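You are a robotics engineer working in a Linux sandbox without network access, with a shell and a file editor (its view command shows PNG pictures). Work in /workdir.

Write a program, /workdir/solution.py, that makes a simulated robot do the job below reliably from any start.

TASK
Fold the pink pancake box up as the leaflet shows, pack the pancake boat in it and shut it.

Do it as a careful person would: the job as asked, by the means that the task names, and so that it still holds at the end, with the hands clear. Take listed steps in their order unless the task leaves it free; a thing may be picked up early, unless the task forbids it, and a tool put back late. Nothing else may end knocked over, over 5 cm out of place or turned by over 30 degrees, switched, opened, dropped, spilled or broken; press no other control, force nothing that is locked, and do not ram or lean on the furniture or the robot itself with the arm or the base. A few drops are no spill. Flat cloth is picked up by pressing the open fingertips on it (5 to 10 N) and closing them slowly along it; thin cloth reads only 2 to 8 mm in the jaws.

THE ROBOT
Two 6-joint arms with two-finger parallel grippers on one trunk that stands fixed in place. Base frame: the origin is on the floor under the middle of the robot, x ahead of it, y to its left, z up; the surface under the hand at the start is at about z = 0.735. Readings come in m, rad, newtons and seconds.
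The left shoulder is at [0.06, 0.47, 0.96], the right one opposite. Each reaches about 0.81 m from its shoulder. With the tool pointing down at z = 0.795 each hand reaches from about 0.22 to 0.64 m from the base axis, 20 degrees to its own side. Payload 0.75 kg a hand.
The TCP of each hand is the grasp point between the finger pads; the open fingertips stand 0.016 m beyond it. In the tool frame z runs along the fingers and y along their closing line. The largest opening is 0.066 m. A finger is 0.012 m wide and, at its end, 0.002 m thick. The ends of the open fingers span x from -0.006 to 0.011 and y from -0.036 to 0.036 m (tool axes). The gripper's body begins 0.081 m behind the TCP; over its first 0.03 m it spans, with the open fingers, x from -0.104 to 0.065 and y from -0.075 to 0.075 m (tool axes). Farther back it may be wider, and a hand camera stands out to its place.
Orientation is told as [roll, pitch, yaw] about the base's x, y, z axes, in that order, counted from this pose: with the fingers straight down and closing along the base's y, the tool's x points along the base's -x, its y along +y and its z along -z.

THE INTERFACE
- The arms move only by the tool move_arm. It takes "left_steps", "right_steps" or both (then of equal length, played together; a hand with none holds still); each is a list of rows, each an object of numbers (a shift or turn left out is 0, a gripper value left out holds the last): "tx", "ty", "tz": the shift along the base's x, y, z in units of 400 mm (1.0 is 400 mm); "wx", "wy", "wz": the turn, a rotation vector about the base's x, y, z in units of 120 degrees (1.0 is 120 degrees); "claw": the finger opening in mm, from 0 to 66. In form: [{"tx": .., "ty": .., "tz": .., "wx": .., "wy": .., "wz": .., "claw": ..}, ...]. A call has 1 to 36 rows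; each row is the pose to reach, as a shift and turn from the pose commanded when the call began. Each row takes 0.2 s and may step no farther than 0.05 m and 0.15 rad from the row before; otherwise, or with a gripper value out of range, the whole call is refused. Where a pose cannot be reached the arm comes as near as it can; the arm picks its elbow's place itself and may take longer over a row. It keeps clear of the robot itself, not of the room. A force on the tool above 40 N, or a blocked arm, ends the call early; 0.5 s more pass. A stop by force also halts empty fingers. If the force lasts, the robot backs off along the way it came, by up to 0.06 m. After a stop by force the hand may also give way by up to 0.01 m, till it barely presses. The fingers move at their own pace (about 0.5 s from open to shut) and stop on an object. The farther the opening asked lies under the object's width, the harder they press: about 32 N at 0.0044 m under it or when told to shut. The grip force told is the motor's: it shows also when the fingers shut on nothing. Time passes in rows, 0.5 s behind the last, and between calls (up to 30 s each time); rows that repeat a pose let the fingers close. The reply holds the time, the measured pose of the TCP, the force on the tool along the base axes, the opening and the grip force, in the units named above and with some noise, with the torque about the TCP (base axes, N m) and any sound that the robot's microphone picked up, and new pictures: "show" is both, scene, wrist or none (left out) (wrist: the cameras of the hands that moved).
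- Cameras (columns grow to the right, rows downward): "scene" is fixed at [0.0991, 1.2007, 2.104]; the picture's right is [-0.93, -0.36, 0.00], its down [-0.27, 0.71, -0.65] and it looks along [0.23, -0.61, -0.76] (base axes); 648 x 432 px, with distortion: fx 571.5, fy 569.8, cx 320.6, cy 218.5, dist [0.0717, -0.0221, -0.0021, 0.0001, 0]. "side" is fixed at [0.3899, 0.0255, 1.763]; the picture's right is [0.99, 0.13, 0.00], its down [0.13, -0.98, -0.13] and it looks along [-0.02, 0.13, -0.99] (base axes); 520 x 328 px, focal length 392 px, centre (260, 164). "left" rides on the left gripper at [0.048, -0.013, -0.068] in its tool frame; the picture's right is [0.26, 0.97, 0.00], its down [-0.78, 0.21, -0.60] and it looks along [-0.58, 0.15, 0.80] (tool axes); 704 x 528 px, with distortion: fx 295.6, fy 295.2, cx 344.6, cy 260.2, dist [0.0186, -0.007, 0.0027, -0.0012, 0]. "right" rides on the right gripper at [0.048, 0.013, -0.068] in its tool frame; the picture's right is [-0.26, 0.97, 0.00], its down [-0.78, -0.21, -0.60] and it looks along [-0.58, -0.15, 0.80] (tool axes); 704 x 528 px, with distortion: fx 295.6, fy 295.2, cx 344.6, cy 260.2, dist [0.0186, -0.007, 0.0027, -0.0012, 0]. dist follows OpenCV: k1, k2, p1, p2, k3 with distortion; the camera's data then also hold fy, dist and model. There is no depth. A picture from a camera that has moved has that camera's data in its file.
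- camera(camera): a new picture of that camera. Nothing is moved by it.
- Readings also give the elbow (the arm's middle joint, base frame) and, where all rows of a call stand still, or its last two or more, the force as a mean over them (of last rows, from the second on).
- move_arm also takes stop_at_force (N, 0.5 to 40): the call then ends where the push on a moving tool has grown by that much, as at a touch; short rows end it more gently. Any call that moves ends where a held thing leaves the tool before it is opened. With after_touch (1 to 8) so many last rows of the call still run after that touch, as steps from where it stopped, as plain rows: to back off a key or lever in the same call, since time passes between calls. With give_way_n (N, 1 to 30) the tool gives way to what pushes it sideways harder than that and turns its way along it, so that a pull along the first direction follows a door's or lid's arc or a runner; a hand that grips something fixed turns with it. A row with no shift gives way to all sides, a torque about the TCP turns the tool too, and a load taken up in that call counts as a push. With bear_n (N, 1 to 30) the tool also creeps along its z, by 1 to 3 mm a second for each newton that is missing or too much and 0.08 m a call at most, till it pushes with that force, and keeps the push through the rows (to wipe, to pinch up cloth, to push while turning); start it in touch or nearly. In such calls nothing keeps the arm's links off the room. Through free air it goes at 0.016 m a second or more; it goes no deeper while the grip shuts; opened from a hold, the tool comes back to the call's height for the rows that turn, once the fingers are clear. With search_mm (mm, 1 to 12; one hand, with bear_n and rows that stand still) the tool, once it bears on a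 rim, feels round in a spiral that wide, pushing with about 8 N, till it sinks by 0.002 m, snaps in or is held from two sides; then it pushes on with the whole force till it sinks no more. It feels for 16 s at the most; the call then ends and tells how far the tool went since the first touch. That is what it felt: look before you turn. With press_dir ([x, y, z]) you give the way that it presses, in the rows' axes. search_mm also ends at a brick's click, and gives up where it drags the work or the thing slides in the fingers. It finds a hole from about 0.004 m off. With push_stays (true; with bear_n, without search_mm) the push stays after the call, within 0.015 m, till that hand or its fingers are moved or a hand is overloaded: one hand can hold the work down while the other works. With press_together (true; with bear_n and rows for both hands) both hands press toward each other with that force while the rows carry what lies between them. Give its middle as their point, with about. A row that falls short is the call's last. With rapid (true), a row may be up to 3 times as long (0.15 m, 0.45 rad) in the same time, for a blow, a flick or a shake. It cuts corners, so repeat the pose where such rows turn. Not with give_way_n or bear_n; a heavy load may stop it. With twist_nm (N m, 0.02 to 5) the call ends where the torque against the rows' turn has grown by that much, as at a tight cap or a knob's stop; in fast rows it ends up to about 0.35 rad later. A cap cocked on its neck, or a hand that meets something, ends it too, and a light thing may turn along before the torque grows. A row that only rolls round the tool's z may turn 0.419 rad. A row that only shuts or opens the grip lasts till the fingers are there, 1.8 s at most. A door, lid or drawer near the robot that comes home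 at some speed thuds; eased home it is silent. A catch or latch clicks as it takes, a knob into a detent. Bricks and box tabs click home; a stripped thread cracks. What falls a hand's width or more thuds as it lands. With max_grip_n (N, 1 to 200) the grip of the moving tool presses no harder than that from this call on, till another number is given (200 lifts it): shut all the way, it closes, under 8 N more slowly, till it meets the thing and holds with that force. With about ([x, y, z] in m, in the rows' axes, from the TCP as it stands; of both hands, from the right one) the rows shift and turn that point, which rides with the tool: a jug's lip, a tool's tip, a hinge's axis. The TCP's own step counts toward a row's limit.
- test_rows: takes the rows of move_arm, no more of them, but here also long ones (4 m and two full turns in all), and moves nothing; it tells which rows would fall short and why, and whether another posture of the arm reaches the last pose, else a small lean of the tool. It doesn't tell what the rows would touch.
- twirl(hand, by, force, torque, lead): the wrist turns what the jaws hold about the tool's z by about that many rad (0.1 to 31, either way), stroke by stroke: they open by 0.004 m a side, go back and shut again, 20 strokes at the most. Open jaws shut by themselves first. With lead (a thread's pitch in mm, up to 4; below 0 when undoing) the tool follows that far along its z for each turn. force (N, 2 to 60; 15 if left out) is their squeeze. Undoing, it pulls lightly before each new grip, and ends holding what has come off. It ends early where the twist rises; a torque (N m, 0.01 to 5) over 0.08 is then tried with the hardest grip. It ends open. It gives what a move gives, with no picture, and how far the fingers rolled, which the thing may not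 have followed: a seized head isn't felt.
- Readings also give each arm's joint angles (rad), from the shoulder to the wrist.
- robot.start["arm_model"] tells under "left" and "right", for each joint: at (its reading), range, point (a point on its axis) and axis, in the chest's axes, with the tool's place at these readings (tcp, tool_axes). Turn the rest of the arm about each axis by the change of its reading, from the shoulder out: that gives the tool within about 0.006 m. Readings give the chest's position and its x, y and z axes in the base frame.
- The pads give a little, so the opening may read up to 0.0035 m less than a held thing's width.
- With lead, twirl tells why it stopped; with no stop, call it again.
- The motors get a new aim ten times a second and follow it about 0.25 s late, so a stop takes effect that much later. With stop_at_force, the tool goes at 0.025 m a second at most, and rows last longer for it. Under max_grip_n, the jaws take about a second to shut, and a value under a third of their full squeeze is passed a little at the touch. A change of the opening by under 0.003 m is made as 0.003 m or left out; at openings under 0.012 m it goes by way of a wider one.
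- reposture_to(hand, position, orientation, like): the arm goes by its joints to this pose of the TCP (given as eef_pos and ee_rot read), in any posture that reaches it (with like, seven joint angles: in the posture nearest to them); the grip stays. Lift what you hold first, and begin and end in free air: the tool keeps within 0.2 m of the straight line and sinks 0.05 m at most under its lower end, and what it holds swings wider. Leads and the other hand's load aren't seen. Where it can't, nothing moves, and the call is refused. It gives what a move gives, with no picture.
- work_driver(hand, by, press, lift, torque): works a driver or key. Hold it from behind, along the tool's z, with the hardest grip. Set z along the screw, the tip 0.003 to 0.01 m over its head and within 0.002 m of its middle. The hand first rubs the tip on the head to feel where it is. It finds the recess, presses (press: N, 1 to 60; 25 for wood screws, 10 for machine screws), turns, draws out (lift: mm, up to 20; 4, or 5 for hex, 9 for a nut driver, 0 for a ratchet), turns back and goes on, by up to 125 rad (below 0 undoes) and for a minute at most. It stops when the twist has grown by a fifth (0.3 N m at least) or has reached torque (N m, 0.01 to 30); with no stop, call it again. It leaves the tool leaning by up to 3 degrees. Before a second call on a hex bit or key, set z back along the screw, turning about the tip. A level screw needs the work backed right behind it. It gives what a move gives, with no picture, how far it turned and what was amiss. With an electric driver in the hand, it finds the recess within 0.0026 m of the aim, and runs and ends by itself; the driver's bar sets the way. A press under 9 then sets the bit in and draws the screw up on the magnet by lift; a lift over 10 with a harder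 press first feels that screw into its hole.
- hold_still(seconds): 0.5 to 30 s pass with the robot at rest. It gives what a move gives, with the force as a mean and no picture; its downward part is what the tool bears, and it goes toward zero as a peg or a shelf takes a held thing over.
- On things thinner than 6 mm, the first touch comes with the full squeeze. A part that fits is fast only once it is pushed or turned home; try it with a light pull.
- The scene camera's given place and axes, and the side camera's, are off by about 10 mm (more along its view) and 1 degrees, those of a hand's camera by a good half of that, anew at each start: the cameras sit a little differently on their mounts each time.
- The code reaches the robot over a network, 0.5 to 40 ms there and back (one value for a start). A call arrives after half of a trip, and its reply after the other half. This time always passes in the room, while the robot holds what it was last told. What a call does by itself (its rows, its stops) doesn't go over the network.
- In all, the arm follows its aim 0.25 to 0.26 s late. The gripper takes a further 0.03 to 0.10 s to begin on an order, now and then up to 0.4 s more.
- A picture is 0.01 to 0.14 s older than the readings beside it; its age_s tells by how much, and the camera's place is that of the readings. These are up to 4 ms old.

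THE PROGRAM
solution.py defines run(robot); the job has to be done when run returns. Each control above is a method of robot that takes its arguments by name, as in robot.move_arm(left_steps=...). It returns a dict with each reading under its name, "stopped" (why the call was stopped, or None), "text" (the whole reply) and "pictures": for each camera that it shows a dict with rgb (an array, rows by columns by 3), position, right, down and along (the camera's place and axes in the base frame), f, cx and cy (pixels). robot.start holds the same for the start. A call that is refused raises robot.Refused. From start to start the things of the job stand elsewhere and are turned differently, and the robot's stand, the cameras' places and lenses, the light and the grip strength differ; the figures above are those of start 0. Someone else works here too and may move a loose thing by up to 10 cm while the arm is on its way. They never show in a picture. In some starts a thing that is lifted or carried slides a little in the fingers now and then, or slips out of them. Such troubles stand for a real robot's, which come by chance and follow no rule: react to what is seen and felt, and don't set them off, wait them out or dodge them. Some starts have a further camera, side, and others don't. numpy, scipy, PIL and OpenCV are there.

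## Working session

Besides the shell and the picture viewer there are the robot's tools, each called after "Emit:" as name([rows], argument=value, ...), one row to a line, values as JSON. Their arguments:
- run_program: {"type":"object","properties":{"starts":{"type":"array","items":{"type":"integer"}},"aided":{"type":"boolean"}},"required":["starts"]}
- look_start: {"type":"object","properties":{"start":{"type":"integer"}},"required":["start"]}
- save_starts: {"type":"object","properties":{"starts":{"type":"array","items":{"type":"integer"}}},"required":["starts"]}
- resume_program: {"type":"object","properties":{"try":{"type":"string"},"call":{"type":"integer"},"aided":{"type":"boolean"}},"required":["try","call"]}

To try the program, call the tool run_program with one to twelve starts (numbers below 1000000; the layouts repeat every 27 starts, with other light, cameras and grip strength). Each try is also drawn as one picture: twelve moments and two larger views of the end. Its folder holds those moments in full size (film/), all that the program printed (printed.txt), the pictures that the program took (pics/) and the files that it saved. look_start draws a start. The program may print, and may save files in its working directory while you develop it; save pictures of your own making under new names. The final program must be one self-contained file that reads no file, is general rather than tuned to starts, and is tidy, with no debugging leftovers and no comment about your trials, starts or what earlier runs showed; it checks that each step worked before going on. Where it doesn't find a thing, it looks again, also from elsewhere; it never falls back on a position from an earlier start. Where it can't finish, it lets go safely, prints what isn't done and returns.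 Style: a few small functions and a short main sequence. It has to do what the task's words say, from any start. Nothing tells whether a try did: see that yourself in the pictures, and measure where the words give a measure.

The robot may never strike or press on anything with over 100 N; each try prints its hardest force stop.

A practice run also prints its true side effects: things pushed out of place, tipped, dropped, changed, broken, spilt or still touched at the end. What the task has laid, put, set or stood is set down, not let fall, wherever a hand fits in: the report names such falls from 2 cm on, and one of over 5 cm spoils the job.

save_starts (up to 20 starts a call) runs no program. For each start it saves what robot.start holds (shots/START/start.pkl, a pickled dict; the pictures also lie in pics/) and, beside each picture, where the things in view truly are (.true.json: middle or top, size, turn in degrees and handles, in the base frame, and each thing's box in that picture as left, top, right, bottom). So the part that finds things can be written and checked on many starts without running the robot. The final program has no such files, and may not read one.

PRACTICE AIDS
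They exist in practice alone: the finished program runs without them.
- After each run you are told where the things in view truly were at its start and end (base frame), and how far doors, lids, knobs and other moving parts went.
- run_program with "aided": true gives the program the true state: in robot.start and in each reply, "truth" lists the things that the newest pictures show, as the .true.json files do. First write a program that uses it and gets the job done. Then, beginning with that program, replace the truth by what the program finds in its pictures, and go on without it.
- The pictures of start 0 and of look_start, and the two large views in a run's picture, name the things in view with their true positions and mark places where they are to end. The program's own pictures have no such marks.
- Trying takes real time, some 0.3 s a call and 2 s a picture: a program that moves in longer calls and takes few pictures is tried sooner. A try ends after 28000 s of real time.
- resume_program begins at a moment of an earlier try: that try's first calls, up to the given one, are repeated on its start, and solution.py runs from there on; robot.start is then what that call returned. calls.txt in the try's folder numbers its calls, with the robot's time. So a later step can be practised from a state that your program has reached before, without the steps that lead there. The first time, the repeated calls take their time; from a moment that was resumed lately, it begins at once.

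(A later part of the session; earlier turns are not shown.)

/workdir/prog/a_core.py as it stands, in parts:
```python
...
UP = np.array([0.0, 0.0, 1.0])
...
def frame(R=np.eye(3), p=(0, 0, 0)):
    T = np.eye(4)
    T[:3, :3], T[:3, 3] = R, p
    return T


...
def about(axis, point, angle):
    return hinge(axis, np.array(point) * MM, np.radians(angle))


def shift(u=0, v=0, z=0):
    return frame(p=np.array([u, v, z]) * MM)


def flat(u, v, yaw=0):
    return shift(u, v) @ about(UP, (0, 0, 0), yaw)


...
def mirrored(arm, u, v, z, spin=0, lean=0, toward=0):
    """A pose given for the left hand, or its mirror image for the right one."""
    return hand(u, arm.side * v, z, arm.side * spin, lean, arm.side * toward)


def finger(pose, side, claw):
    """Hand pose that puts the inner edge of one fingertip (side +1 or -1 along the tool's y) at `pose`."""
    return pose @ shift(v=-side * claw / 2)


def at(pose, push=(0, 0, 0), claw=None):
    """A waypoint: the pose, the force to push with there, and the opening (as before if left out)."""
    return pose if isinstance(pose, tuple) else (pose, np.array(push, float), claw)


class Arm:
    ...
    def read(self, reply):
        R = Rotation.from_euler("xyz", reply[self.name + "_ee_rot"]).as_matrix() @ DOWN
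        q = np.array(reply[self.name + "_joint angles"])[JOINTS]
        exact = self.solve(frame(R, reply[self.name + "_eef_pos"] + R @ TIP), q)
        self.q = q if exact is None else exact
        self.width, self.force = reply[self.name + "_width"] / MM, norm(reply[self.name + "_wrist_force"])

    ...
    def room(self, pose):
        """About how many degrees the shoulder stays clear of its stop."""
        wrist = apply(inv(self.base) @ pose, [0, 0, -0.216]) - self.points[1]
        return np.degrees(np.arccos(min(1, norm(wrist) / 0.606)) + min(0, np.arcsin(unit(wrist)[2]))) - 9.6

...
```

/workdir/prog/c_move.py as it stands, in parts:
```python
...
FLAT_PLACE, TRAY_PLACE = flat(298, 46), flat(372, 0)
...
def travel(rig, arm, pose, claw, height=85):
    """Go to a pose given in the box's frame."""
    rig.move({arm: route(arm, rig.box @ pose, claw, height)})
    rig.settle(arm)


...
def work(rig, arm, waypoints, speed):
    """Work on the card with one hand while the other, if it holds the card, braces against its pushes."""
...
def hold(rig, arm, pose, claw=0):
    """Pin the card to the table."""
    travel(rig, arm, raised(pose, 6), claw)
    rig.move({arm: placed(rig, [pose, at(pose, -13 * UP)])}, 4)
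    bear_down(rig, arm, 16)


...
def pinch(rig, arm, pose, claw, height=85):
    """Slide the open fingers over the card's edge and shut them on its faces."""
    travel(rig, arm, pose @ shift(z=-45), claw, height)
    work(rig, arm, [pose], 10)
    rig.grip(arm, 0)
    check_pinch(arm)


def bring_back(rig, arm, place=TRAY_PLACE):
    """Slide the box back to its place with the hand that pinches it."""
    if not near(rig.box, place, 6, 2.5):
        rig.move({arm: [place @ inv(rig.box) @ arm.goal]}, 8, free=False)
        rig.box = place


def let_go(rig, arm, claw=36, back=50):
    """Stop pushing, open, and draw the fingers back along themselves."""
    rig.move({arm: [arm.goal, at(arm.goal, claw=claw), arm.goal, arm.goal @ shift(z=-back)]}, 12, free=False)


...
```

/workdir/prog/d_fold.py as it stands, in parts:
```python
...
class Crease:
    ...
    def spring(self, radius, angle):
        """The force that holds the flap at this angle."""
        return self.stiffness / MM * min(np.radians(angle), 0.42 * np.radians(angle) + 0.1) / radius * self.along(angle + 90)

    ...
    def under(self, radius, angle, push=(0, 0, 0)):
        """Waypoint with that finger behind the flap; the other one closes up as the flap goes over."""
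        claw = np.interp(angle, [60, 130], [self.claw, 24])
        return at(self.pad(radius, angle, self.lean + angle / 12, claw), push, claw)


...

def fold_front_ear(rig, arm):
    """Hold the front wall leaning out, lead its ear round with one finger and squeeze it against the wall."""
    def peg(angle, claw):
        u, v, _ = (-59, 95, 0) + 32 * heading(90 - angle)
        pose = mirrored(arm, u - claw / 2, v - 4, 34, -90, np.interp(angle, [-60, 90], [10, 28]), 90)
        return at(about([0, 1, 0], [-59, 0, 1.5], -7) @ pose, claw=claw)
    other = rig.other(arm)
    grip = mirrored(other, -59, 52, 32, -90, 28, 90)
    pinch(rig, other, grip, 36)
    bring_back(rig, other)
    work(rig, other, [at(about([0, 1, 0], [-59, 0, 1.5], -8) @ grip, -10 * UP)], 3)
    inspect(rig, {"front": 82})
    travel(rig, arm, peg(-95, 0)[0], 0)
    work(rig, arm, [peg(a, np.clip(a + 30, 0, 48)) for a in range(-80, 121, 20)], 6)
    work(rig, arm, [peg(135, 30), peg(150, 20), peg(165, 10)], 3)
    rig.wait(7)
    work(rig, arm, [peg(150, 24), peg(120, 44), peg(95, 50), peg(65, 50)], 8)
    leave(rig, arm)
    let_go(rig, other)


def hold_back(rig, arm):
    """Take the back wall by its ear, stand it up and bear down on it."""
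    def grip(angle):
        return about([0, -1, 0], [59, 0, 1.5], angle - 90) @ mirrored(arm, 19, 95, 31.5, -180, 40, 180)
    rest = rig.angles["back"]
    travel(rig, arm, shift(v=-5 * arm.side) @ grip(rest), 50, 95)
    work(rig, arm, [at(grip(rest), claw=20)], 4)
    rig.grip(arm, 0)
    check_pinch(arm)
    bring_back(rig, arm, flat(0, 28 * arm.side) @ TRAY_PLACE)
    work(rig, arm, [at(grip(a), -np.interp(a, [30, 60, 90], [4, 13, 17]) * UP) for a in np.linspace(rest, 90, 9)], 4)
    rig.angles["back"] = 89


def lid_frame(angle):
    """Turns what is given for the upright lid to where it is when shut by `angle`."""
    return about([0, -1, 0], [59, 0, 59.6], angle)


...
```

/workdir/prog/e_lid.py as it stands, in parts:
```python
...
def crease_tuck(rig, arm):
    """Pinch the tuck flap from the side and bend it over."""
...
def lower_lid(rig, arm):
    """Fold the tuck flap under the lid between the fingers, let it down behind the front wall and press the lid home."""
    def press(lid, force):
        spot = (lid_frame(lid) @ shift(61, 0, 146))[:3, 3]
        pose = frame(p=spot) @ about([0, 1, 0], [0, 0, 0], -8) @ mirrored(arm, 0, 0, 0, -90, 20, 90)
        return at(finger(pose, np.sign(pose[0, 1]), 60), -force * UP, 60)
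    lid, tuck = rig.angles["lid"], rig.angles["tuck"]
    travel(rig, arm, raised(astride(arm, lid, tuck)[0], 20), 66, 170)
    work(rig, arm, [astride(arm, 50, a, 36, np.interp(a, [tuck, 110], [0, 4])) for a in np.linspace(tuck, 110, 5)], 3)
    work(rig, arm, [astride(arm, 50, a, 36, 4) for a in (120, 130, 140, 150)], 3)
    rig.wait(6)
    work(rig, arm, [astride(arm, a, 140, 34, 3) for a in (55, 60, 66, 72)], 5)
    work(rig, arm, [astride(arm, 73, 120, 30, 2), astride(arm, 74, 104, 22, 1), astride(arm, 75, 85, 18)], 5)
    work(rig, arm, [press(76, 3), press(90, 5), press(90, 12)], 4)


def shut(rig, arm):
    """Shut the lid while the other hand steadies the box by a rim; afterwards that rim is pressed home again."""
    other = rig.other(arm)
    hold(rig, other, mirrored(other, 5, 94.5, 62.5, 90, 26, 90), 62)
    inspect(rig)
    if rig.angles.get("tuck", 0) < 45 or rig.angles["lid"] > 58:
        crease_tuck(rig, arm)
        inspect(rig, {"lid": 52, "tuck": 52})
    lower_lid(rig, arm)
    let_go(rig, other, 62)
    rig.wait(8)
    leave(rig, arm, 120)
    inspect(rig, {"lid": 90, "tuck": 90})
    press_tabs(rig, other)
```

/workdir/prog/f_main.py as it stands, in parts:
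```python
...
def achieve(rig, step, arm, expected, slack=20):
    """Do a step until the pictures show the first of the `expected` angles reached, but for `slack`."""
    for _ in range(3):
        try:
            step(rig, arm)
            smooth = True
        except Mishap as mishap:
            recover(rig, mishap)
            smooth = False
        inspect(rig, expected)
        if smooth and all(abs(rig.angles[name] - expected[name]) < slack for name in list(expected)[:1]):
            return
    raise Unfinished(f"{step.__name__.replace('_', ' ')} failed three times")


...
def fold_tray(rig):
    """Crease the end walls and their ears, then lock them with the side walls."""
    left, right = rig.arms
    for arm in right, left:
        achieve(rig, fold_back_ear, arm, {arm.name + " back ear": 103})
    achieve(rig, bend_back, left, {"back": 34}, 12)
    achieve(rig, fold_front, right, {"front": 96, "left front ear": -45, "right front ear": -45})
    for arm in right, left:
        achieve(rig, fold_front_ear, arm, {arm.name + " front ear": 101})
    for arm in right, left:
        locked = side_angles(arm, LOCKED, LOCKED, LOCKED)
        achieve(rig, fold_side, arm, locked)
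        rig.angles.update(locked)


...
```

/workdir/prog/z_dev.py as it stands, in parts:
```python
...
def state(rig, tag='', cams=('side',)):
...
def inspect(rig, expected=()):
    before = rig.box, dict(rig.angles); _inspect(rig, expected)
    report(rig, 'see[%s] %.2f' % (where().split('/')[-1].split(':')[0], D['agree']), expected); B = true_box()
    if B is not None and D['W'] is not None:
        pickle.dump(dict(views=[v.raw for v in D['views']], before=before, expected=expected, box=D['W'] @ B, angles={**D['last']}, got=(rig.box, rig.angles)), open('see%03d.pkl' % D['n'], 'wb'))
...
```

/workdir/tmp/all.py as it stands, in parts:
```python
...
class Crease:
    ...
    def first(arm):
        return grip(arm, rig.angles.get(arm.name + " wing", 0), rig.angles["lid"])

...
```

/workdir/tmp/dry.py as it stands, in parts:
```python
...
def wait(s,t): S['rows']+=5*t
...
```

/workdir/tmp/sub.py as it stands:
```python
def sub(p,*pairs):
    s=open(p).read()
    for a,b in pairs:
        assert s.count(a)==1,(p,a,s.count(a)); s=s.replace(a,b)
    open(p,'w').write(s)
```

```bash
cd /workdir; python3 - <<'E'
exec(open('tmp/sub.py').read())
sub('prog/d_fold.py',
('''def fold_front_ear(rig, arm):
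''','''def pinch_front(rig, arm, place):
    """Take the standing front wall and slide the tray to a place; gives the grip."""
    grip = mirrored(arm, -59, 52, 32, -90, 28, 90)
    pinch(rig, arm, grip, 36)
    bring_back(rig, arm, place)
    return grip


def fold_front_ear(rig, arm):
'''),
('''    grip = mirrored(other, -59, 52, 32, -90, 28, 90)
    pinch(rig, other, grip, 36)
    bring_back(rig, other)
''','''    grip = pinch_front(rig, other, TRAY_PLACE)
'''),
('''    rest = rig.angles["back"]
    travel(rig, arm, shift(v=-5 * arm.side) @ grip(rest), 50, 95)
''','''    place = flat(0, 28 * arm.side) @ TRAY_PLACE
    if arm.room(rig.box @ grip(rig.angles["back"])) < 4:
        pinch_front(rig, arm, flat(-4, 4 * arm.side) @ place)
        let_go(rig, arm)
        inspect(rig)
    rest = rig.angles["back"]
    travel(rig, arm, shift(v=-5 * arm.side) @ grip(rest), 50, 95)
'''),
('''    bring_back(rig, arm, flat(0, 28 * arm.side) @ TRAY_PLACE)
''','''    bring_back(rig, arm, place)
'''),
('''"""Take the back wall by its ear, stand it up and bear down on it."""''','''"""Take the back wall by its ear, stand it up and bear down on it; if the ear is far off, fetch the tray first."""'''))
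sub('prog/f_main.py',
('''abs(rig.angles[name] - expected[name]) < slack''','''rig.angles[name] > expected[name] - slack'''),
('''{"back": 34}, 12)''','''{"back": 34}, 8)'''))
sub('prog/e_lid.py',
('''    """Fold the tuck flap under the lid between the fingers, let it down behind the front wall and press the lid home."""
    def press(lid, force):
        spot = (lid_frame(lid) @ shift(61, 0, 146))[:3, 3]
        pose = frame(p=spot) @ about([0, 1, 0], [0, 0, 0], -8) @ mirrored(arm, 0, 0, 0, -90, 20, 90)
        return at(finger(pose, np.sign(pose[0, 1]), 60), -force * UP, 60)
    lid, tuck''','''    """Fold the tuck flap under the lid between the fingers and let it down behind the front wall."""
    if rig.angles.get("tuck", 0) < 45 or rig.angles["lid"] > 58:
        crease_tuck(rig, arm)
        inspect(rig, {"lid": 52, "tuck": 52})
    lid, tuck'''),
('''    work(rig, arm, [press(76, 3), press(90, 5), press(90, 12)], 4)
''',''),
('''    other = rig.other(arm)
    hold(rig, other, mirrored(other, 5, 94.5, 62.5, 90, 26, 90), 62)
    inspect(rig)
    if rig.angles.get("tuck", 0) < 45 or rig.angles["lid"] > 58:
        crease_tuck(rig, arm)
        inspect(rig, {"lid": 52, "tuck": 52})
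    lower_lid(rig, arm)
''','''    def press(lid, force):
        spot = (lid_frame(lid) @ shift(61, 0, 146))[:3, 3]
        pose = frame(p=spot) @ about([0, 1, 0], [0, 0, 0], -8) @ mirrored(arm, 0, 0, 0, -90, 20, 90)
        return at(finger(pose, np.sign(pose[0, 1]), 60), -force * UP, 60)
    other = rig.other(arm)
    hold(rig, other, mirrored(other, 5, 94.5, 62.5, 90, 26, 90), 62)
    inspect(rig)
    if rig.angles["lid"] > 72 and rig.angles["lid"] + rig.angles.get("tuck", 0) > 165:      # the flap is in already
        travel(rig, arm, press(66, 0)[0], 60, 120)
    else:
        lower_lid(rig, arm)
    work(rig, arm, [press(76, 3), press(90, 5), press(90, 12)], 4)
'''))
E
cat > prog/x.py <<'E'

def overfold(rig, arm, crease, top):
    def bend(angle):
        depth, ahead = np.interp(angle, [30, 90], [18, 11]), np.interp(angle, [30, 80], [32, 0])
        return crease.under(crease.length - depth, angle, crease.spring(crease.length - 11, angle + ahead))
    if top == 153: state(rig, 'o0')
    work(rig, arm, [bend(a) for a in range(20, 129, 12)], 6)
    if top == 153: state(rig, 'o1')
    try: work(rig, arm, [bend(a) for a in np.linspace(132, top, 6)], 2)
    finally:
        if top == 153: state(rig, 'o2', ('side', 'scene', 'left', 'right'))
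    rig.wait(8)
    if top == 153: state(rig, 'o3')
    work(rig, arm, [crease.under(crease.length - 11, a) for a in range(top - 15, 60, -15)] + [crease.under(crease.length + 20, 65)], 10)
E
./mk.sh z_dev.py x.py; BOX=-30 HANDS=0 python3 tmp/dry.py 0 5 | cut -c1-600
sed 's/"back": 34}, 8)/"back": 24}, 8)/' prog/f_main.py > /tmp/f_main.py; sed 's#/workdir/prog/{f}.py.)#"/tmp/" if 0 else X#' tmp/dry.py > /dev/null; cp prog/f_main.py /tmp/f_keep.py; cp /tmp/f_main.py prog/f_main.py; BOX=-30 HANDS=0 python3 tmp/dry.py 0 | cut -c1-600; cp /tmp/f_keep.py prog/f_main.py; grep -n '"back": ' prog/f_main.py
```

```text
The boat is packed and the box is shut.
0 928s calibrate/survey l q5 14 ; calibrate/survey r q5 16 ; fold_tray/fold_front_ear l q5 15 ; fold_front_ear/let_go l q5 15 ; fold_tray/fold_front_ear r q5 15 ; fold_front_ear/let_go r q5 15 ; fold_side/roll_side r q5 16 ; fold_side/roll_side l q5 16 ; shut/lower_lid l stand 2 
The boat is packed and the box is shut.
5 928s calibrate/survey l q5 14 ; calibrate/survey r q5 16 ; fold_tray/fold_front_ear l q5 15 ; fold_front_ear/let_go l q5 15 ; fold_tray/fold_front_ear r q5 15 ; fold_front_ear/let_go r q5 15 ; fold_side/roll_side r q5 16 ; fold_side/roll_side l q5 16 ; shut/lower_lid l stand 2 
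The boat is packed and the box is shut.
0 940s calibrate/survey l q5 14 ; calibrate/survey r q5 16 ; fold_tray/fold_front_ear l q5 15 ; fold_front_ear/let_go l q5 15 ; fold_tray/fold_front_ear r q5 15 ; fold_front_ear/let_go r q5 15 ; fold_side/roll_side r q5 15 ; fold_side/roll_side l q5 16 ; shut/lower_lid l stand 2 
51:    achieve(rig, bend_back, left, {"back": 34}, 8)
```

Emit:
run_program(starts=[213,216,218,207], aided=true)

```text
start 213: the program ran to its end; ended at 919 s after 402 calls; force stops 0; side effects: none; picture: runs/084_start213/film.png
truly, at the start (base frame, m): pink pancake box middle [0.324, 0.067, 0.736], turned -84.0 degrees; pancake boat middle [0.491, -0.21, 0.753], turned 121.0 degrees; pink pancake box inside top [0.328, 0.068, 0.738], turned -84.0 degrees; pink pancake box back wall middle [0.411, 0.076, 0.736], turned to -0.0 degrees (shut 90.0, open 0.0); pink pancake box left outer wall middle [0.31, 0.194, 0.736], turned to -0.0 degrees (shut 90.0, open 0.0); pink pancake box front wall middle [0.236, 0.058, 0.736], turned to 0.0 degrees (shut 90.0, open 0.0); pink pancake box left back ear middle [0.397, 0.197, 0.736], turned to 0.0 degrees (shut 90.0, open 0.0); pink pancake box left wall top middle [0.307, 0.226, 0.736], turned to 0.0 degrees (shut 90.0, open 0.0); pink pancake box left front ear middle [0.225, 0.178, 0.736], turned to -0.0 degrees (shut 90.0, open 0.0); pink pancake box left inner wall middle [0.303, 0.258, 0.736], turned to 0.0 degrees (shut 90.0, open 0.0); pink pancake box right outer wall middle [0.337, -0.06, 0.736], turned to -0.0 degrees (shut 90.0, open 0.0); pink pancake box lid middle [0.497, 0.086, 0.736], turned to -0.0 degrees (shut 90.0, open 0.0); pink pancake box right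 back ear middle [0.423, -0.044, 0.736], turned to 0.0 degrees (shut 90.0, open 0.0); pink pancake box left lid wing middle [0.487, 0.193, 0.736], turned to 0.0 degrees (shut 90.0, open 0.0); pink pancake box right front ear middle [0.25, -0.062, 0.736], turned to -0.0 degrees (shut 90.0, open 0.0); pink pancake box right wall top middle [0.34, -0.092, 0.736], turned to 0.0 degrees (shut 90.0, open 0.0)
truly, at the end (base frame, m): pink pancake box middle [0.366, 0.023, 0.736], turned -91.0 degrees; pancake boat middle [0.467, -0.265, 0.753], turned 89.0 degrees; pink pancake box inside top [0.37, 0.023, 0.738], turned -91.0 degrees; pink pancake box right inner wall middle [0.364, -0.087, 0.8], turned to 74.0 degrees (shut 90.0, open 0.0); pink pancake box right wall top middle [0.364, -0.113, 0.785], turned to 31.1 degrees (shut 90.0, open 0.0); pink pancake box right outer wall middle [0.364, -0.094, 0.759], turned to 50.8 degrees (shut 90.0, open 0.0); pink pancake box right front ear middle [0.333, -0.072, 0.763], turned to 89.3 degrees (shut 90.0, open 0.0); pink pancake box left front ear middle [0.335, 0.113, 0.763], turned to 101.2 degrees (shut 90.0, open 0.0); pink pancake box right back ear middle [0.426, -0.073, 0.774], turned to 89.4 degrees (shut 90.0, open 0.0); pink pancake box left back ear middle [0.429, 0.117, 0.774], turned to 90.7 degrees (shut 90.0, open 0.0); pink pancake box left wall top middle [0.368, 0.183, 0.737], turned to 0.1 degrees (shut 90.0, open 0.0); pink pancake box left inner wall middle [0.368, 0.215, 0.737], turned to -0.0 degrees (shut 90.0, open 0.0); pink pancake box left outer wall middle [0.368, 0.15, 0.737], turned to 0.3 degrees (shut 90.0, open 0.0); pink pancake box left lid wing middle [0.523, 0.129, 0.798], turned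 to 0.0 degrees (shut 90.0, open 0.0); pink pancake box right lid wing middle [0.52, -0.088, 0.798], turned to -1.2 degrees (shut 90.0, open 0.0); pink pancake box front wall middle [0.308, 0.024, 0.765], turned to 91.9 degrees (shut 90.0, open 0.0)
truly, parts that move: pink pancake box back wall turns from 90 (shut) to 0 (open) degrees: -0 at the start, -0 to 89.4 on the way, 42.4 at the end; pink pancake box left outer wall turns from 90 (shut) to 0 (open) degrees: -0 at the start, -0 to 0.9 on the way, 0.3 at the end; pink pancake box front wall turns from 90 (shut) to 0 (open) degrees: 0 at the start, 0 to 159.9 on the way, 91.9 at the end; pink pancake box left back ear turns from 90 (shut) to 0 (open) degrees: 0 at the start, 0 to 172 on the way, 90.7 at the end; pink pancake box left wall top turns from 90 (shut) to 0 (open) degrees: 0 at the start, 0 to 0.1 on the way, 0.1 at the end; pink pancake box left front ear turns from 90 (shut) to 0 (open) degrees: -0 at the start, -74.8 to 170.7 on the way, 101.2 at the end; pink pancake box left inner wall turns from 90 (shut) to 0 (open) degrees: 0 at the start, 0 to 0 on the way, -0 at the end; pink pancake box right outer wall turns from 90 (shut) to 0 (open) degrees: -0 at the start, -0.1 to 90.8 on the way, 50.8 at the end
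Letting go: the right tabs did not click
Letting go: the right tabs did not click
Letting go: the right tabs did not click
Letting go: fold side failed three times

start 216: the program ran to its end; ended at 893 s after 383 calls; force stops 0; side effects: none; picture: runs/084_start216/film.png
truly, at the start (base frame, m): pink pancake box middle [0.329, 0.236, 0.736], turned -98.0 degrees; pancake boat middle [0.503, -0.078, 0.753], turned -80.0 degrees; pink pancake box inside top [0.333, 0.235, 0.738], turned -98.0 degrees; pink pancake box right inner wall middle [0.302, 0.046, 0.736], turned to 0.0 degrees (shut 90.0, open 0.0); pink pancake box right wall top middle [0.307, 0.078, 0.736], turned to 0.0 degrees (shut 90.0, open 0.0); pink pancake box left outer wall middle [0.347, 0.362, 0.736], turned to -0.0 degrees (shut 90.0, open 0.0); pink pancake box right back ear middle [0.398, 0.104, 0.736], turned to 0.0 degrees (shut 90.0, open 0.0); pink pancake box left back ear middle [0.432, 0.344, 0.736], turned to 0.0 degrees (shut 90.0, open 0.0); pink pancake box right outer wall middle [0.311, 0.11, 0.736], turned to -0.0 degrees (shut 90.0, open 0.0); pink pancake box left wall top middle [0.352, 0.394, 0.736], turned to 0.0 degrees (shut 90.0, open 0.0); pink pancake box left inner wall middle [0.356, 0.426, 0.736], turned to 0.0 degrees (shut 90.0, open 0.0); pink pancake box back wall middle [0.417, 0.224, 0.736], turned to -0.0 degrees (shut 90.0, open 0.0); pink pancake box left front ear middle [0.26, 0.368, 0.736], turned to -0.0 degrees (shut 90.0, open 0.0); pink pancake box right lid wing middle [0.488, 0.104, 0.736], turned to 0.0 degrees (shut 90.0, open 0.0); pink pancake box front wall middle [0.242, 0.248, 0.736], turned to 0.0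 degrees (shut 90.0, open 0.0); pink pancake box left lid wing middle [0.518, 0.319, 0.736], turned to 0.0 degrees (shut 90.0, open 0.0)
truly, at the end (base frame, m): pink pancake box middle [0.368, 0.029, 0.736], turned -87.0 degrees; pancake boat middle [0.473, -0.261, 0.753], turned -90.0 degrees; pink pancake box inside top [0.372, 0.029, 0.738], turned -87.0 degrees; pink pancake box right inner wall middle [0.373, -0.08, 0.8], turned to 75.4 degrees (shut 90.0, open 0.0); pink pancake box right wall top middle [0.375, -0.106, 0.786], turned to 29.5 degrees (shut 90.0, open 0.0); pink pancake box right outer wall middle [0.374, -0.088, 0.759], turned to 51.7 degrees (shut 90.0, open 0.0); pink pancake box right front ear middle [0.341, -0.068, 0.763], turned to 89.3 degrees (shut 90.0, open 0.0); pink pancake box left front ear middle [0.332, 0.117, 0.763], turned to 100.4 degrees (shut 90.0, open 0.0); pink pancake box left back ear middle [0.425, 0.126, 0.774], turned to 90.9 degrees (shut 90.0, open 0.0); pink pancake box right back ear middle [0.434, -0.063, 0.774], turned to 90.0 degrees (shut 90.0, open 0.0); pink pancake box left wall top middle [0.36, 0.188, 0.737], turned to 0.1 degrees (shut 90.0, open 0.0); pink pancake box left inner wall middle [0.359, 0.22, 0.737], turned to -0.0 degrees (shut 90.0, open 0.0); pink pancake box left outer wall middle [0.362, 0.156, 0.737], turned to 0.2 degrees (shut 90.0, open 0.0); pink pancake box left lid wing middle [0.519, 0.144, 0.798], turned to 0.0 degrees (shut 90.0, open 0.0); pink pancake box right lid wing middle [0.529, -0.072, 0.798], turned to -1.3 degrees (shut 90.0, open 0.0); pink pancake box front wall middle [0.31, 0.026, 0.765], turned to 92.3 degrees (shut 90.0, open 0.0)
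truly, parts that move: pink pancake box right inner wall turns from 90 (shut) to 0 (open) degrees: 0 at the start, 0 to 130.7 on the way, 75.4 at the end; pink pancake box right wall top turns from 90 (shut) to 0 (open) degrees: 0 at the start, -1.4 to 65.6 on the way, 29.5 at the end; pink pancake box left outer wall turns from 90 (shut) to 0 (open) degrees: -0 at the start, -0 to 0.9 on the way, 0.2 at the end; pink pancake box right back ear turns from 90 (shut) to 0 (open) degrees: 0 at the start, 0 to 172 on the way, 90 at the end; pink pancake box left back ear turns from 90 (shut) to 0 (open) degrees: 0 at the start, 0 to 172 on the way, 90.9 at the end; pink pancake box right outer wall turns from 90 (shut) to 0 (open) degrees: -0 at the start, -0 to 90.8 on the way, 51.7 at the end; pink pancake box left wall top turns from 90 (shut) to 0 (open) degrees: 0 at the start, 0 to 0.1 on the way, 0.1 at the end; pink pancake box left inner wall turns from 90 (shut) to 0 (open) degrees: 0 at the start, 0 to 0 on the way, -0 at the end
Letting go: the right tabs did not click
Letting go: the right flap, the back wall or the lid is not ready
Letting go: the right tabs did not click
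Letting go: fold side failed three times

start 218: the program ran to its end; ended at 891 s after 386 calls; force stops 1, the hardest at 47 N; side effects: none; picture: runs/084_start218/film.png
truly, at the start (base frame, m): pink pancake box middle [0.41, 0.187, 0.736], turned -61.0 degrees; pancake boat middle [0.556, -0.137, 0.753], turned 1.0 degrees; pink pancake box inside top [0.414, 0.189, 0.738], turned -61.0 degrees; pink pancake box left lid wing middle [0.511, 0.367, 0.736], turned to 0.0 degrees (shut 90.0, open 0.0); pink pancake box left back ear middle [0.427, 0.335, 0.736], turned to 0.0 degrees (shut 90.0, open 0.0); pink pancake box left outer wall middle [0.348, 0.298, 0.736], turned to -0.0 degrees (shut 90.0, open 0.0); pink pancake box lid middle [0.563, 0.272, 0.736], turned to -0.0 degrees (shut 90.0, open 0.0); pink pancake box left wall top middle [0.332, 0.326, 0.736], turned to 0.0 degrees (shut 90.0, open 0.0); pink pancake box back wall middle [0.487, 0.23, 0.736], turned to -0.0 degrees (shut 90.0, open 0.0); pink pancake box left inner wall middle [0.317, 0.354, 0.736], turned to 0.0 degrees (shut 90.0, open 0.0); pink pancake box tuck flap middle [0.635, 0.312, 0.736], turned to -0.0 degrees (shut 90.0, open 0.0); beater jar middle [0.585, -0.545, 0.791], turned -90.0 degrees; pink pancake box left front ear middle [0.276, 0.25, 0.736], turned to -0.0 degrees (shut 90.0, open 0.0); pink pancake box right lid wing middle [0.617, 0.178, 0.736], turned to 0.0 degrees (shut 90.0, open 0.0); pink pancake box right back ear middle [0.545, 0.124, 0.736], turned to 0.0 degrees (shut 90.0, open 0.0); pink pancake box front wall middle [0.334, 0.144, 0.736], turned to 0.0 degrees (shut 90.0, open 0.0)
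truly, at the end (base frame, m): pink pancake box middle [0.366, 0.021, 0.737], turned -91.0 degrees; pancake boat middle [0.469, -0.261, 0.753], turned 90.0 degrees; pink pancake box inside top [0.37, 0.021, 0.738], turned -91.0 degrees; pink pancake box right inner wall middle [0.365, -0.087, 0.8], turned to 74.8 degrees (shut 90.0, open 0.0); pink pancake box right wall top middle [0.364, -0.113, 0.786], turned to 29.6 degrees (shut 90.0, open 0.0); pink pancake box right outer wall middle [0.364, -0.095, 0.76], turned to 52.4 degrees (shut 90.0, open 0.0); pink pancake box right front ear middle [0.333, -0.074, 0.763], turned to 89.3 degrees (shut 90.0, open 0.0); pink pancake box left front ear middle [0.335, 0.112, 0.763], turned to 100.0 degrees (shut 90.0, open 0.0); pink pancake box right back ear middle [0.426, -0.075, 0.775], turned to 89.9 degrees (shut 90.0, open 0.0); pink pancake box left back ear middle [0.428, 0.115, 0.775], turned to 90.2 degrees (shut 90.0, open 0.0); pink pancake box left wall top middle [0.368, 0.181, 0.737], turned to 0.1 degrees (shut 90.0, open 0.0); pink pancake box left inner wall middle [0.368, 0.213, 0.737], turned to -0.0 degrees (shut 90.0, open 0.0); pink pancake box left outer wall middle [0.367, 0.149, 0.737], turned to 0.5 degrees (shut 90.0, open 0.0); pink pancake box left lid wing middle [0.522, 0.128, 0.8], turned to 0.4 degrees (shut 90.0, open 0.0); pink pancake box right lid wing middle [0.52, -0.089, 0.799], turned to -1.3 degrees (shut 90.0, open 0.0); pink pancake box front wall middle [0.308, 0.022, 0.765], turned to 92.0 degrees (shut 90.0, open 0.0)
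truly, parts that move: pink pancake box left lid wing turns from 90 (shut) to 0 (open) degrees: 0 at the start, 0 to 0.5 on the way, 0.4 at the end; pink pancake box left back ear turns from 90 (shut) to 0 (open) degrees: 0 at the start, 0 to 172 on the way, 90.2 at the end; pink pancake box left outer wall turns from 90 (shut) to 0 (open) degrees: -0 at the start, -0 to 2.1 on the way, 0.5 at the end; pink pancake box lid turns from 90 (shut) to 0 (open) degrees: -0 at the start, -43.2 to -0 on the way, -19.7 at the end; pink pancake box left wall top turns from 90 (shut) to 0 (open) degrees: 0 at the start, 0 to 0.1 on the way, 0.1 at the end; pink pancake box back wall turns from 90 (shut) to 0 (open) degrees: -0 at the start, -0 to 90.3 on the way, 43.2 at the end; pink pancake box left inner wall turns from 90 (shut) to 0 (open) degrees: 0 at the start, 0 to 0 on the way, -0 at the end; pink pancake box tuck flap turns from 90 (shut) to 0 (open) degrees: -0 at the start, -0 to -0 on the way, -0 at the end
Letting go: the right tabs did not click
Letting go: stopped in row 18 (right hand): the force on the tool passed its limit at 47 N (the readings are from after the stop); the commanded pose is now the measured one
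Letting go: the right tabs did not click
Letting go: fold side failed three times

start 207: the program ran to its end; ended at 881 s after 372 calls; force stops 0; side effects: none; picture: runs/084_start207/film.png
truly, at the start (base frame, m): pink pancake box middle [0.332, 0.184, 0.736], turned -99.0 degrees; pancake boat middle [0.511, -0.114, 0.753], turned -112.0 degrees; pink pancake box inside top [0.336, 0.184, 0.738], turned -99.0 degrees; pink pancake box left back ear middle [0.436, 0.29, 0.736], turned to 0.0 degrees (shut 90.0, open 0.0); pink pancake box right inner wall middle [0.302, -0.005, 0.736], turned to 0.0 degrees (shut 90.0, open 0.0); pink pancake box right wall top middle [0.307, 0.026, 0.736], turned to 0.0 degrees (shut 90.0, open 0.0); pink pancake box left wall top middle [0.357, 0.342, 0.736], turned to 0.0 degrees (shut 90.0, open 0.0); pink pancake box left inner wall middle [0.362, 0.374, 0.736], turned to 0.0 degrees (shut 90.0, open 0.0); pink pancake box left outer wall middle [0.352, 0.31, 0.736], turned to -0.0 degrees (shut 90.0, open 0.0); pink pancake box right outer wall middle [0.312, 0.058, 0.736], turned to -0.0 degrees (shut 90.0, open 0.0); pink pancake box right front ear middle [0.227, 0.078, 0.736], turned to -0.0 degrees (shut 90.0, open 0.0); pink pancake box left lid wing middle [0.522, 0.264, 0.736], turned to 0.0 degrees (shut 90.0, open 0.0); pink pancake box right back ear middle [0.399, 0.051, 0.736], turned to 0.0 degrees (shut 90.0, open 0.0); pink pancake box left front ear middle [0.265, 0.317, 0.736], turned to -0.0 degrees (shut 90.0, open 0.0); pink pancake box back wall middle [0.419, 0.171, 0.736], turned to -0.0 degrees (shut 90.0, open 0.0); pink pancake box lid middle [0.504, 0.157,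 0.736], turned to -0.0 degrees (shut 90.0, open 0.0)
truly, at the end (base frame, m): pink pancake box middle [0.362, 0.03, 0.736], turned -88.0 degrees; pancake boat middle [0.468, -0.257, 0.753], turned -90.0 degrees; pink pancake box inside top [0.366, 0.03, 0.738], turned -88.0 degrees; pink pancake box right inner wall middle [0.366, -0.08, 0.8], turned to 74.1 degrees (shut 90.0, open 0.0); pink pancake box right wall top middle [0.367, -0.105, 0.785], turned to 31.4 degrees (shut 90.0, open 0.0); pink pancake box right outer wall middle [0.366, -0.087, 0.759], turned to 51.0 degrees (shut 90.0, open 0.0); pink pancake box right front ear middle [0.334, -0.066, 0.763], turned to 89.4 degrees (shut 90.0, open 0.0); pink pancake box left front ear middle [0.327, 0.119, 0.763], turned to 100.8 degrees (shut 90.0, open 0.0); pink pancake box left back ear middle [0.421, 0.126, 0.775], turned to 90.5 degrees (shut 90.0, open 0.0); pink pancake box right back ear middle [0.427, -0.063, 0.775], turned to 90.3 degrees (shut 90.0, open 0.0); pink pancake box left wall top middle [0.357, 0.19, 0.737], turned to 0.2 degrees (shut 90.0, open 0.0); pink pancake box left inner wall middle [0.356, 0.221, 0.737], turned to 0.0 degrees (shut 90.0, open 0.0); pink pancake box left outer wall middle [0.358, 0.157, 0.737], turned to 0.3 degrees (shut 90.0, open 0.0); pink pancake box left lid wing middle [0.514, 0.143, 0.799], turned to 0.0 degrees (shut 90.0, open 0.0); pink pancake box right lid wing middle [0.521, -0.074, 0.799], turned to -1.3 degrees (shut 90.0, open 0.0); pink pancake box front wall middle [0.304, 0.028, 0.765], turned to 92.0 degrees (shut 90.0, open 0.0)
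truly, parts that move: pink pancake box left back ear turns from 90 (shut) to 0 (open) degrees: 0 at the start, 0 to 172 on the way, 90.5 at the end; pink pancake box right inner wall turns from 90 (shut) to 0 (open) degrees: 0 at the start, 0 to 130.8 on the way, 74.1 at the end; pink pancake box right wall top turns from 90 (shut) to 0 (open) degrees: 0 at the start, 0 to 62.9 on the way, 31.4 at the end; pink pancake box left wall top turns from 90 (shut) to 0 (open) degrees: 0 at the start, 0 to 0.3 on the way, 0.2 at the end; pink pancake box left inner wall turns from 90 (shut) to 0 (open) degrees: 0 at the start, 0 to 0 on the way, 0 at the end; pink pancake box left outer wall turns from 90 (shut) to 0 (open) degrees: -0 at the start, -0 to 0.9 on the way, 0.3 at the end; pink pancake box right outer wall turns from 90 (shut) to 0 (open) degrees: -0 at the start, -0.6 to 90.8 on the way, 51 at the end; pink pancake box right front ear turns from 90 (shut) to 0 (open) degrees: -0 at the start, -76.9 to 171.1 on the way, 89.4 at the end
Letting go: the right tabs did not click
Letting go: the right flap, the back wall or the lid is not ready
Letting go: the right tabs did not click
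Letting go: fold side failed three times
```

```bash
cd /workdir; sed -n '/STEP 3/,$p' runs/084_start213/log.txt | cut -c1-260; diff keep/final_083.py <(cat prog/[a-f]_*.py)
```

```text
#136 300s STEP 3 bend_back
#142 313s see[bend_back] 0.99 box 300,46,1.2 err -0.3,0.5,0.4 b=-1(-0)
#155 353s see[achieve] 0.98 box 297,46,3.0 err -0.2,0.4,-0.1 b=33(34) LbE=94(88)
#155 353s STEP 4 fold_front
#160 373s see[slide] 0.97 box 366,5,1.7 err 0.0,0.8,0.3
#165 391s see[slide] 0.98 box 374,-3,0.0 err 0.0,0.8,0.4
#184 425s o0 moved 4,-4,0.8 t0 f=20 b=28 LbE=88 RbE=103 |l [22 13 6] e[0 -2 2] F[-2 2 26] w0.0 |r [-76 -43 25] e[-6 3 1] F[-1 3 -4] w65.9
#186 429s o1 moved 4,-3,0.8 t0 f=134 |l [23 13 6] e[1 -2 2] F[1 3 26] w0.0 |r [-12 -53 42] e[7 -7 -2] F[-4 0 8] w25.2
#191 432s o2 moved 4,-3,0.8 t0 f=159 RfE=-70 LfE=-70 |l [23 14 6] e[1 -1 2] F[1 3 28] w0.0 |r [-1 -52 27] e[6 -6 -1] F[-7 -6 14] w24.4
#193 441s o3 moved 5,-3,0.8 t0 RfE=-75 LfE=-75 |l [23 14 6] e[1 -1 2] F[0 3 28] w0.0 |r [-1 -52 26] e[6 -6 -2] F[-7 -6 14] w24.8
#199 458s see[achieve] 0.98 box 379,-6,1.5 err -0.3,0.9,0.1 f=95(95) LfE=-44(-42) RfE=-45(-42)
#199 458s STEP 5 fold_front_ear
#209 473s see[fold_front_ear] 0.99 box 373,1,-0.4 err 0.4,1.0,-0.1 f=79(82)
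#220 502s see[achieve] 0.98 box 371,2,0.4 err -0.7,0.5,0.2 RfE=101(101)
#220 502s STEP 6 fold_front_ear
#227 515s see[fold_front_ear] 0.98 box 373,1,1.0 err 0.9,0.0,0.2 f=79(82)
#240 546s see[achieve] 0.98 box 372,-2,-0.1 err -0.3,0.3,0.3 LfE=102(101)
#240 546s STEP 7 fold_side
#251 565s see[hold_back] 0.98 box 367,33,-0.6 err -0.4,0.8,0.3
#261 584s see[fold_side] 0.99 box 374,31,0.4 err 0.7,0.3,-0.4 b=90(89) LbE=84(93)
#269 611s see[fold_side] 0.99 box 372,31,0.9 err -1.0,0.1,0.6 lid=-23(-23)
#282 654s see[fold_side] 0.98 box 371,32,0.0 err -0.7,-0.2,-0.2 RW=28 RR=7(4) RI=7(15)
#287 678s STOPPED achieve:1305/fold_side:1051/roll_side:1009 stopped in row 4 (right hand): the held thing left the tool; the commanded pose is now the measured one
#307 709s see[fold_side] 0.97 box 370,31,0.8 err -0.9,-1.0,0.6 LbE=84(92) RW=63(52) RR=96(35) RI=98(72)
#307 709s RECOVER the right tabs did not click
#316 727s see[achieve] 0.98 box 367,31,-0.8 err -0.4,0.4,0.1 RfE=99(89) RbE=97(90) RW=52(51) RR=66(34) RI=85(71)
#323 746s see[fold_side] 0.98 box 371,33,2.1 err -0.1,0.0,0.7 RR=59(34) RI=80(71)
#346 798s see[fold_side] 0.97 box 369,33,1.2 err -0.1,-0.3,0.4 RW=53(52) RR=60(33) RI=44(75)
#346 798s RECOVER the right tabs did not click
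#355 816s see[achieve] 0.97 box 366,33,0.4 err -0.2,1.0,0.1 RfE=98(90) RW=52(51) RR=49(32) RI=66(73)
#362 835s see[fold_side] 0.97 box 373,29,0.2 err -0.0,-0.3,-0.1 RR=43(32) RI=61(73)
#366 857s STOPPED achieve:1305/fold_side:1051/roll_side:1008 stopped in row 23 (right hand): the held thing left the tool; the commanded pose is now the measured one
#387 889s see[fold_side] 0.96 box 371,28,1.2 err -1.5,-1.3,0.4 RW=62(52) RR=91(33) RI=102(77)
#387 889s RECOVER the right tabs did not click
#396 907s see[achieve] 0.98 box 370,29,0.2 err -0.7,0.5,-0.0 RfE=97(89) RW=52(51) RR=51(31) RI=72(74)
#396 907s FAILED fold side failed three times
#396 907s RECOVER fold side failed three times
913a914,921
> def pinch_front(rig, arm, place):
>     """Take the standing front wall and slide the tray to a place; gives the grip."""
>     grip = mirrored(arm, -59, 52, 32, -90, 28, 90)
>     pinch(rig, arm, grip, 36)
>     bring_back(rig, arm, place)
>     return grip
> 
> 
921,923c929
<     grip = mirrored(other, -59, 52, 32, -90, 28, 90)
<     pinch(rig, other, grip, 36)
<     bring_back(rig, other)
---
>     grip = pinch_front(rig, other, TRAY_PLACE)
936c942
<     """Take the back wall by its ear, stand it up and bear down on it."""
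---
>     """Take the back wall by its ear, stand it up and bear down on it; if the ear is far off, fetch the tray first."""
938a945,949
>     place = flat(0, 28 * arm.side) @ TRAY_PLACE
>     if arm.room(rig.box @ grip(rig.angles["back"])) < 4:
>         pinch_front(rig, arm, flat(-4, 4 * arm.side) @ place)
>         let_go(rig, arm)
>         inspect(rig)
944c955
<     bring_back(rig, arm, flat(0, 28 * arm.side) @ TRAY_PLACE)
---
>     bring_back(rig, arm, place)
1242,1246c1253,1256
<     """Fold the tuck flap under the lid between the fingers, let it down behind the front wall and press the lid home."""
<     def press(lid, force):
<         spot = (lid_frame(lid) @ shift(61, 0, 146))[:3, 3]
<         pose = frame(p=spot) @ about([0, 1, 0], [0, 0, 0], -8) @ mirrored(arm, 0, 0, 0, -90, 20, 90)
<         return at(finger(pose, np.sign(pose[0, 1]), 60), -force * UP, 60)
---
>     """Fold the tuck flap under the lid between the fingers and let it down behind the front wall."""
>     if rig.angles.get("tuck", 0) < 45 or rig.angles["lid"] > 58:
>         crease_tuck(rig, arm)
>         inspect(rig, {"lid": 52, "tuck": 52})
1254d1263
<     work(rig, arm, [press(76, 3), press(90, 5), press(90, 12)], 4)
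1258a1268,1271
>     def press(lid, force):
>         spot = (lid_frame(lid) @ shift(61, 0, 146))[:3, 3]
>         pose = frame(p=spot) @ about([0, 1, 0], [0, 0, 0], -8) @ mirrored(arm, 0, 0, 0, -90, 20, 90)
>         return at(finger(pose, np.sign(pose[0, 1]), 60), -force * UP, 60)
1262,1265c1275,1279
<     if rig.angles.get("tuck", 0) < 45 or rig.angles["lid"] > 58:
<         crease_tuck(rig, arm)
<         inspect(rig, {"lid": 52, "tuck": 52})
<     lower_lid(rig, arm)
---
>     if rig.angles["lid"] > 72 and rig.angles["lid"] + rig.angles.get("tuck", 0) > 165:      # the flap is in already
>         travel(rig, arm, press(66, 0)[0], 60, 120)
>     else:
>         lower_lid(rig, arm)
>     work(rig, arm, [press(76, 3), press(90, 5), press(90, 12)], 4)
1297c1311
<         if smooth and all(abs(rig.angles[name] - expected[name]) < slack for name in list(expected)[:1]):
---
>         if smooth and all(rig.angles[name] > expected[name] - slack for name in list(expected)[:1]):
1321c1335
<     achieve(rig, bend_back, left, {"back": 34}, 12)
---
>     achieve(rig, bend_back, left, {"back": 34}, 8)
```

```bash
cd /workdir; for s in 216 218 207; do echo $s; sed -n '/STEP 4/,/RECOVER/p' runs/084_start$s/log.txt | grep -v "fold_front_ear" | cut -c1-200; done; grep -h "RW=[23]" runs/073*/log.txt | cut -c1-150
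```

```text
216
#165 386s STEP 4 fold_front
#170 406s see[slide] 0.99 box 365,5,0.2 err 0.5,1.2,0.0
#175 424s see[slide] 1.00 box 372,1,0.1 err 0.7,0.0,-0.1
#196 459s o0 moved 3,-2,1.8 t2 f=16 b=28 LbE=89 RbE=103 |l [25 15 7] e[3 0 3] F[-1 1 26] w0.0 |r [-74 -45 24] e[-4 1 1] F[1 4 -6] w66.0
#198 464s o1 moved 3,-2,2.4 t0 f=134 |l [24 15 5] e[2 0 1] F[1 4 27] w0.0 |r [-13 -53 42] e[7 -7 -2] F[-4 1 6] w25.4
#203 467s o2 moved 3,-2,2.4 t0 f=159 RfE=-70 LfE=-70 |l [25 16 5] e[3 1 1] F[-1 5 28] w0.0 |r [-2 -53 27] e[5 -7 -2] F[-8 -8 16] w24.5
#205 475s o3 moved 4,-2,2.4 t0 RfE=-76 LfE=-76 |l [25 16 5] e[3 1 1] F[-1 5 28] w0.0 |r [-1 -53 25] e[6 -7 -3] F[-8 -8 14] w25.0
#211 492s see[achieve] 0.99 box 377,-2,2.3 err 0.0,0.3,-0.2 f=95(95) LfE=-44(-43) RfE=-45(-43)
#230 535s see[achieve] 0.99 box 378,2,3.6 err 0.8,-0.7,-0.1 RfE=101(100)
#250 579s see[achieve] 0.99 box 371,-4,-0.3 err 0.2,-0.2,0.1 LfE=101(100)
#250 579s STEP 7 fold_side
#261 597s see[hold_back] 0.99 box 369,32,-0.4 err 0.3,-0.0,-0.1
#270 616s see[fold_side] 0.99 box 370,33,1.3 err -0.0,-0.3,-0.1 b=89(90)
#277 641s see[fold_side] 0.99 box 368,33,1.2 err -0.3,-1.1,-0.2 lid=-23(-24)
#287 682s see[fold_side] 0.99 box 368,34,0.8 err -0.0,-0.8,-0.0 RW=33 RR=-3(1) RI=4(8)
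#309 735s see[fold_side] 0.99 box 366,33,0.7 err 0.7,-1.4,-0.1 RW=63(52) RR=100(36) RI=95(70)
#309 735s RECOVER the right tabs did not click
218
#159 370s STEP 4 fold_front
#164 390s see[slide] 0.98 box 370,0,0.8 err -1.9,-0.1,0.1
#183 423s o0 moved 3,-2,0.5 t2 f=17 b=30 LbE=89 RbE=103 |l [23 14 6] e[1 -1 2] F[-2 1 23] w0.0 |r [-76 -44 25] e[-5 2 1] F[1 6 -7] w65.8
#185 428s o1 moved 4,-2,1.1 t0 f=134 |l [24 14 5] e[2 -1 1] F[4 0 25] w0.0 |r [-13 -52 42] e[6 -6 -2] F[-2 1 6] w25.4
#190 431s o2 moved 4,-2,1.1 t0 f=159 RfE=-69 LfE=-69 |l [24 14 5] e[2 -1 1] F[-2 3 27] w0.0 |r [-2 -52 27] e[5 -6 -2] F[-8 -6 14] w25.0
#192 439s o3 moved 4,-2,1.1 t0 RfE=-76 LfE=-76 |l [24 14 5] e[2 -1 1] F[0 5 27] w0.0 |r [-2 -51 26] e[5 -6 -3] F[-8 -6 15] w25.1
#198 457s see[achieve] 0.98 box 373,-1,2.0 err -0.6,0.3,0.1 f=95(95) LfE=-44(-43) RfE=-45(-43)
#218 499s see[achieve] 0.98 box 371,1,2.2 err -1.0,0.1,-0.2 RfE=95(100)
#239 544s see[achieve] 0.98 box 369,-2,1.9 err -0.3,-0.2,0.0 LfE=100(101)
#239 544s STEP 7 fold_side
#250 563s see[hold_back] 0.99 box 368,31,-0.3 err -0.6,-0.1,0.1
#259 581s see[fold_side] 0.99 box 366,32,0.2 err -1.6,-0.2,0.6 b=89(90)
#268 609s see[fold_side] 0.99 box 366,32,-0.6 err -1.5,-1.3,0.4 lid=-23(-23)
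#279 650s see[fold_side] 0.99 box 364,33,-1.4 err -1.5,-1.3,0.1 RW=32 RR=-6(1) RI=8(10)
#301 702s see[fold_side] 0.98 box 363,33,-2.1 err -0.9,-1.1,-0.0 LbE=85(93) RW=53(52) RR=39(34) RI=67(71)
#301 702s RECOVER the right tabs did not click
207
#150 348s STEP 4 fold_front
#155 369s see[slide] 0.98 box 365,7,1.1 err 0.2,1.1,-0.1
#160 387s see[slide] 0.98 box 372,-2,0.0 err -0.8,-0.3,-0.0
#179 420s o0 moved 2,-1,0.6 t1 f=22 b=27 LbE=89 RbE=103 |l [20 14 6] e[-2 -1 2] F[-6 7 24] w0.0 |r [-75 -45 25] e[-5 1 2] F[1 4 -6] w66.0
#181 425s o1 moved 3,-2,0.6 t0 f=134 |l [21 14 6] e[-1 -1 2] F[3 1 26] w0.0 |r [-14 -52 42] e[5 -6 -2] F[-3 1 6] w25.1
#186 428s o2 moved 3,-1,0.6 t0 f=160 RfE=-73 LfE=-73 |l [21 14 5] e[-1 -1 1] F[1 3 26] w0.0 |r [-3 -51 27] e[4 -5 -2] F[-8 -8 16] w24.2
#188 437s o3 moved 3,-1,0.6 t0 RfE=-77 LfE=-77 |l [21 14 5] e[-1 -1 1] F[1 3 26] w0.0 |r [-2 -51 26] e[5 -6 -3] F[-9 -7 17] w24.6
#194 454s see[achieve] 0.98 box 375,-3,0.8 err -0.1,0.5,0.3 f=95(95) LfE=-44(-43) RfE=-45(-43)
#215 499s see[achieve] 0.98 box 374,-1,1.4 err -1.1,-0.0,0.2 RfE=100(101)
#234 541s see[achieve] 0.98 box 373,-4,1.1 err -0.6,-0.1,-0.1 LfE=101(101)
#234 541s STEP 7 fold_side
#244 559s see[hold_back] 0.99 box 368,30,-0.1 err -0.2,-0.6,-0.1 f=88(90)
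#252 577s see[fold_side] 0.99 box 369,32,0.3 err -0.3,0.9,0.3 TILT 1 b=89(90)
#258 602s see[fold_side] 0.99 box 367,32,0.0 err -1.0,-0.5,0.0 lid=-23(-23)
#271 645s see[fold_side] 0.99 box 366,32,-0.0 err -1.1,-1.4,-0.1 RW=29 RR=1(1) RI=9(15)
#293 698s see[fold_side] 0.98 box 364,31,0.3 err -1.4,-2.1,0.8 RW=64(52) RR=91(35) RI=104(71)
#293 698s RECOVER the right tabs did not click
#247 598s see[fold_side] 0.99 box 366,31,-0.9 err -1.1,-1.0,0.2 RW=30 RR=4(1) RI=1(9)
#258 623s see[fold_side] 0.98 box 366,31,-1.0 err -1.7,-0.1,0.0 RW=33 RR=-5(1) RI=8(9)
#256 641s see[fold_side] 0.98 box 366,28,-1.1 err -1.4,-0.6,0.2 RW=32 RR=-2(1) RI=4(9)
#264 606s see[fold_side] 0.99 box 368,32,0.5 err -0.9,-1.3,0.2 RW=31 RR=-0(4) RI=4(10)
#287 689s see[fold_side] 0.98 box 368,33,-0.1 err -0.9,0.5,0.0 RW=33 RR=-7(1) RI=9(11)
#246 586s see[fold_side] 0.99 box 367,32,-1.6 err 0.2,-0.9,0.4 RW=32 RR=-3(1) RI=6(8)
#238 581s see[fold_side] 0.99 box 366,30,-0.9 err 0.1,0.2,0.4 RW=29 RR=3(1) RI=6(10)
#268 634s see[fold_side] 0.98 box 365,31,-0.9 err -0.4,0.2,-0.2 RW=30 RR=1(1) RI=8(11)
#257 611s see[fold_side] 0.99 box 367,30,0.3 err -1.3,-0.7,0.1 RW=32 RR=-4(1) RI=6(9)
```

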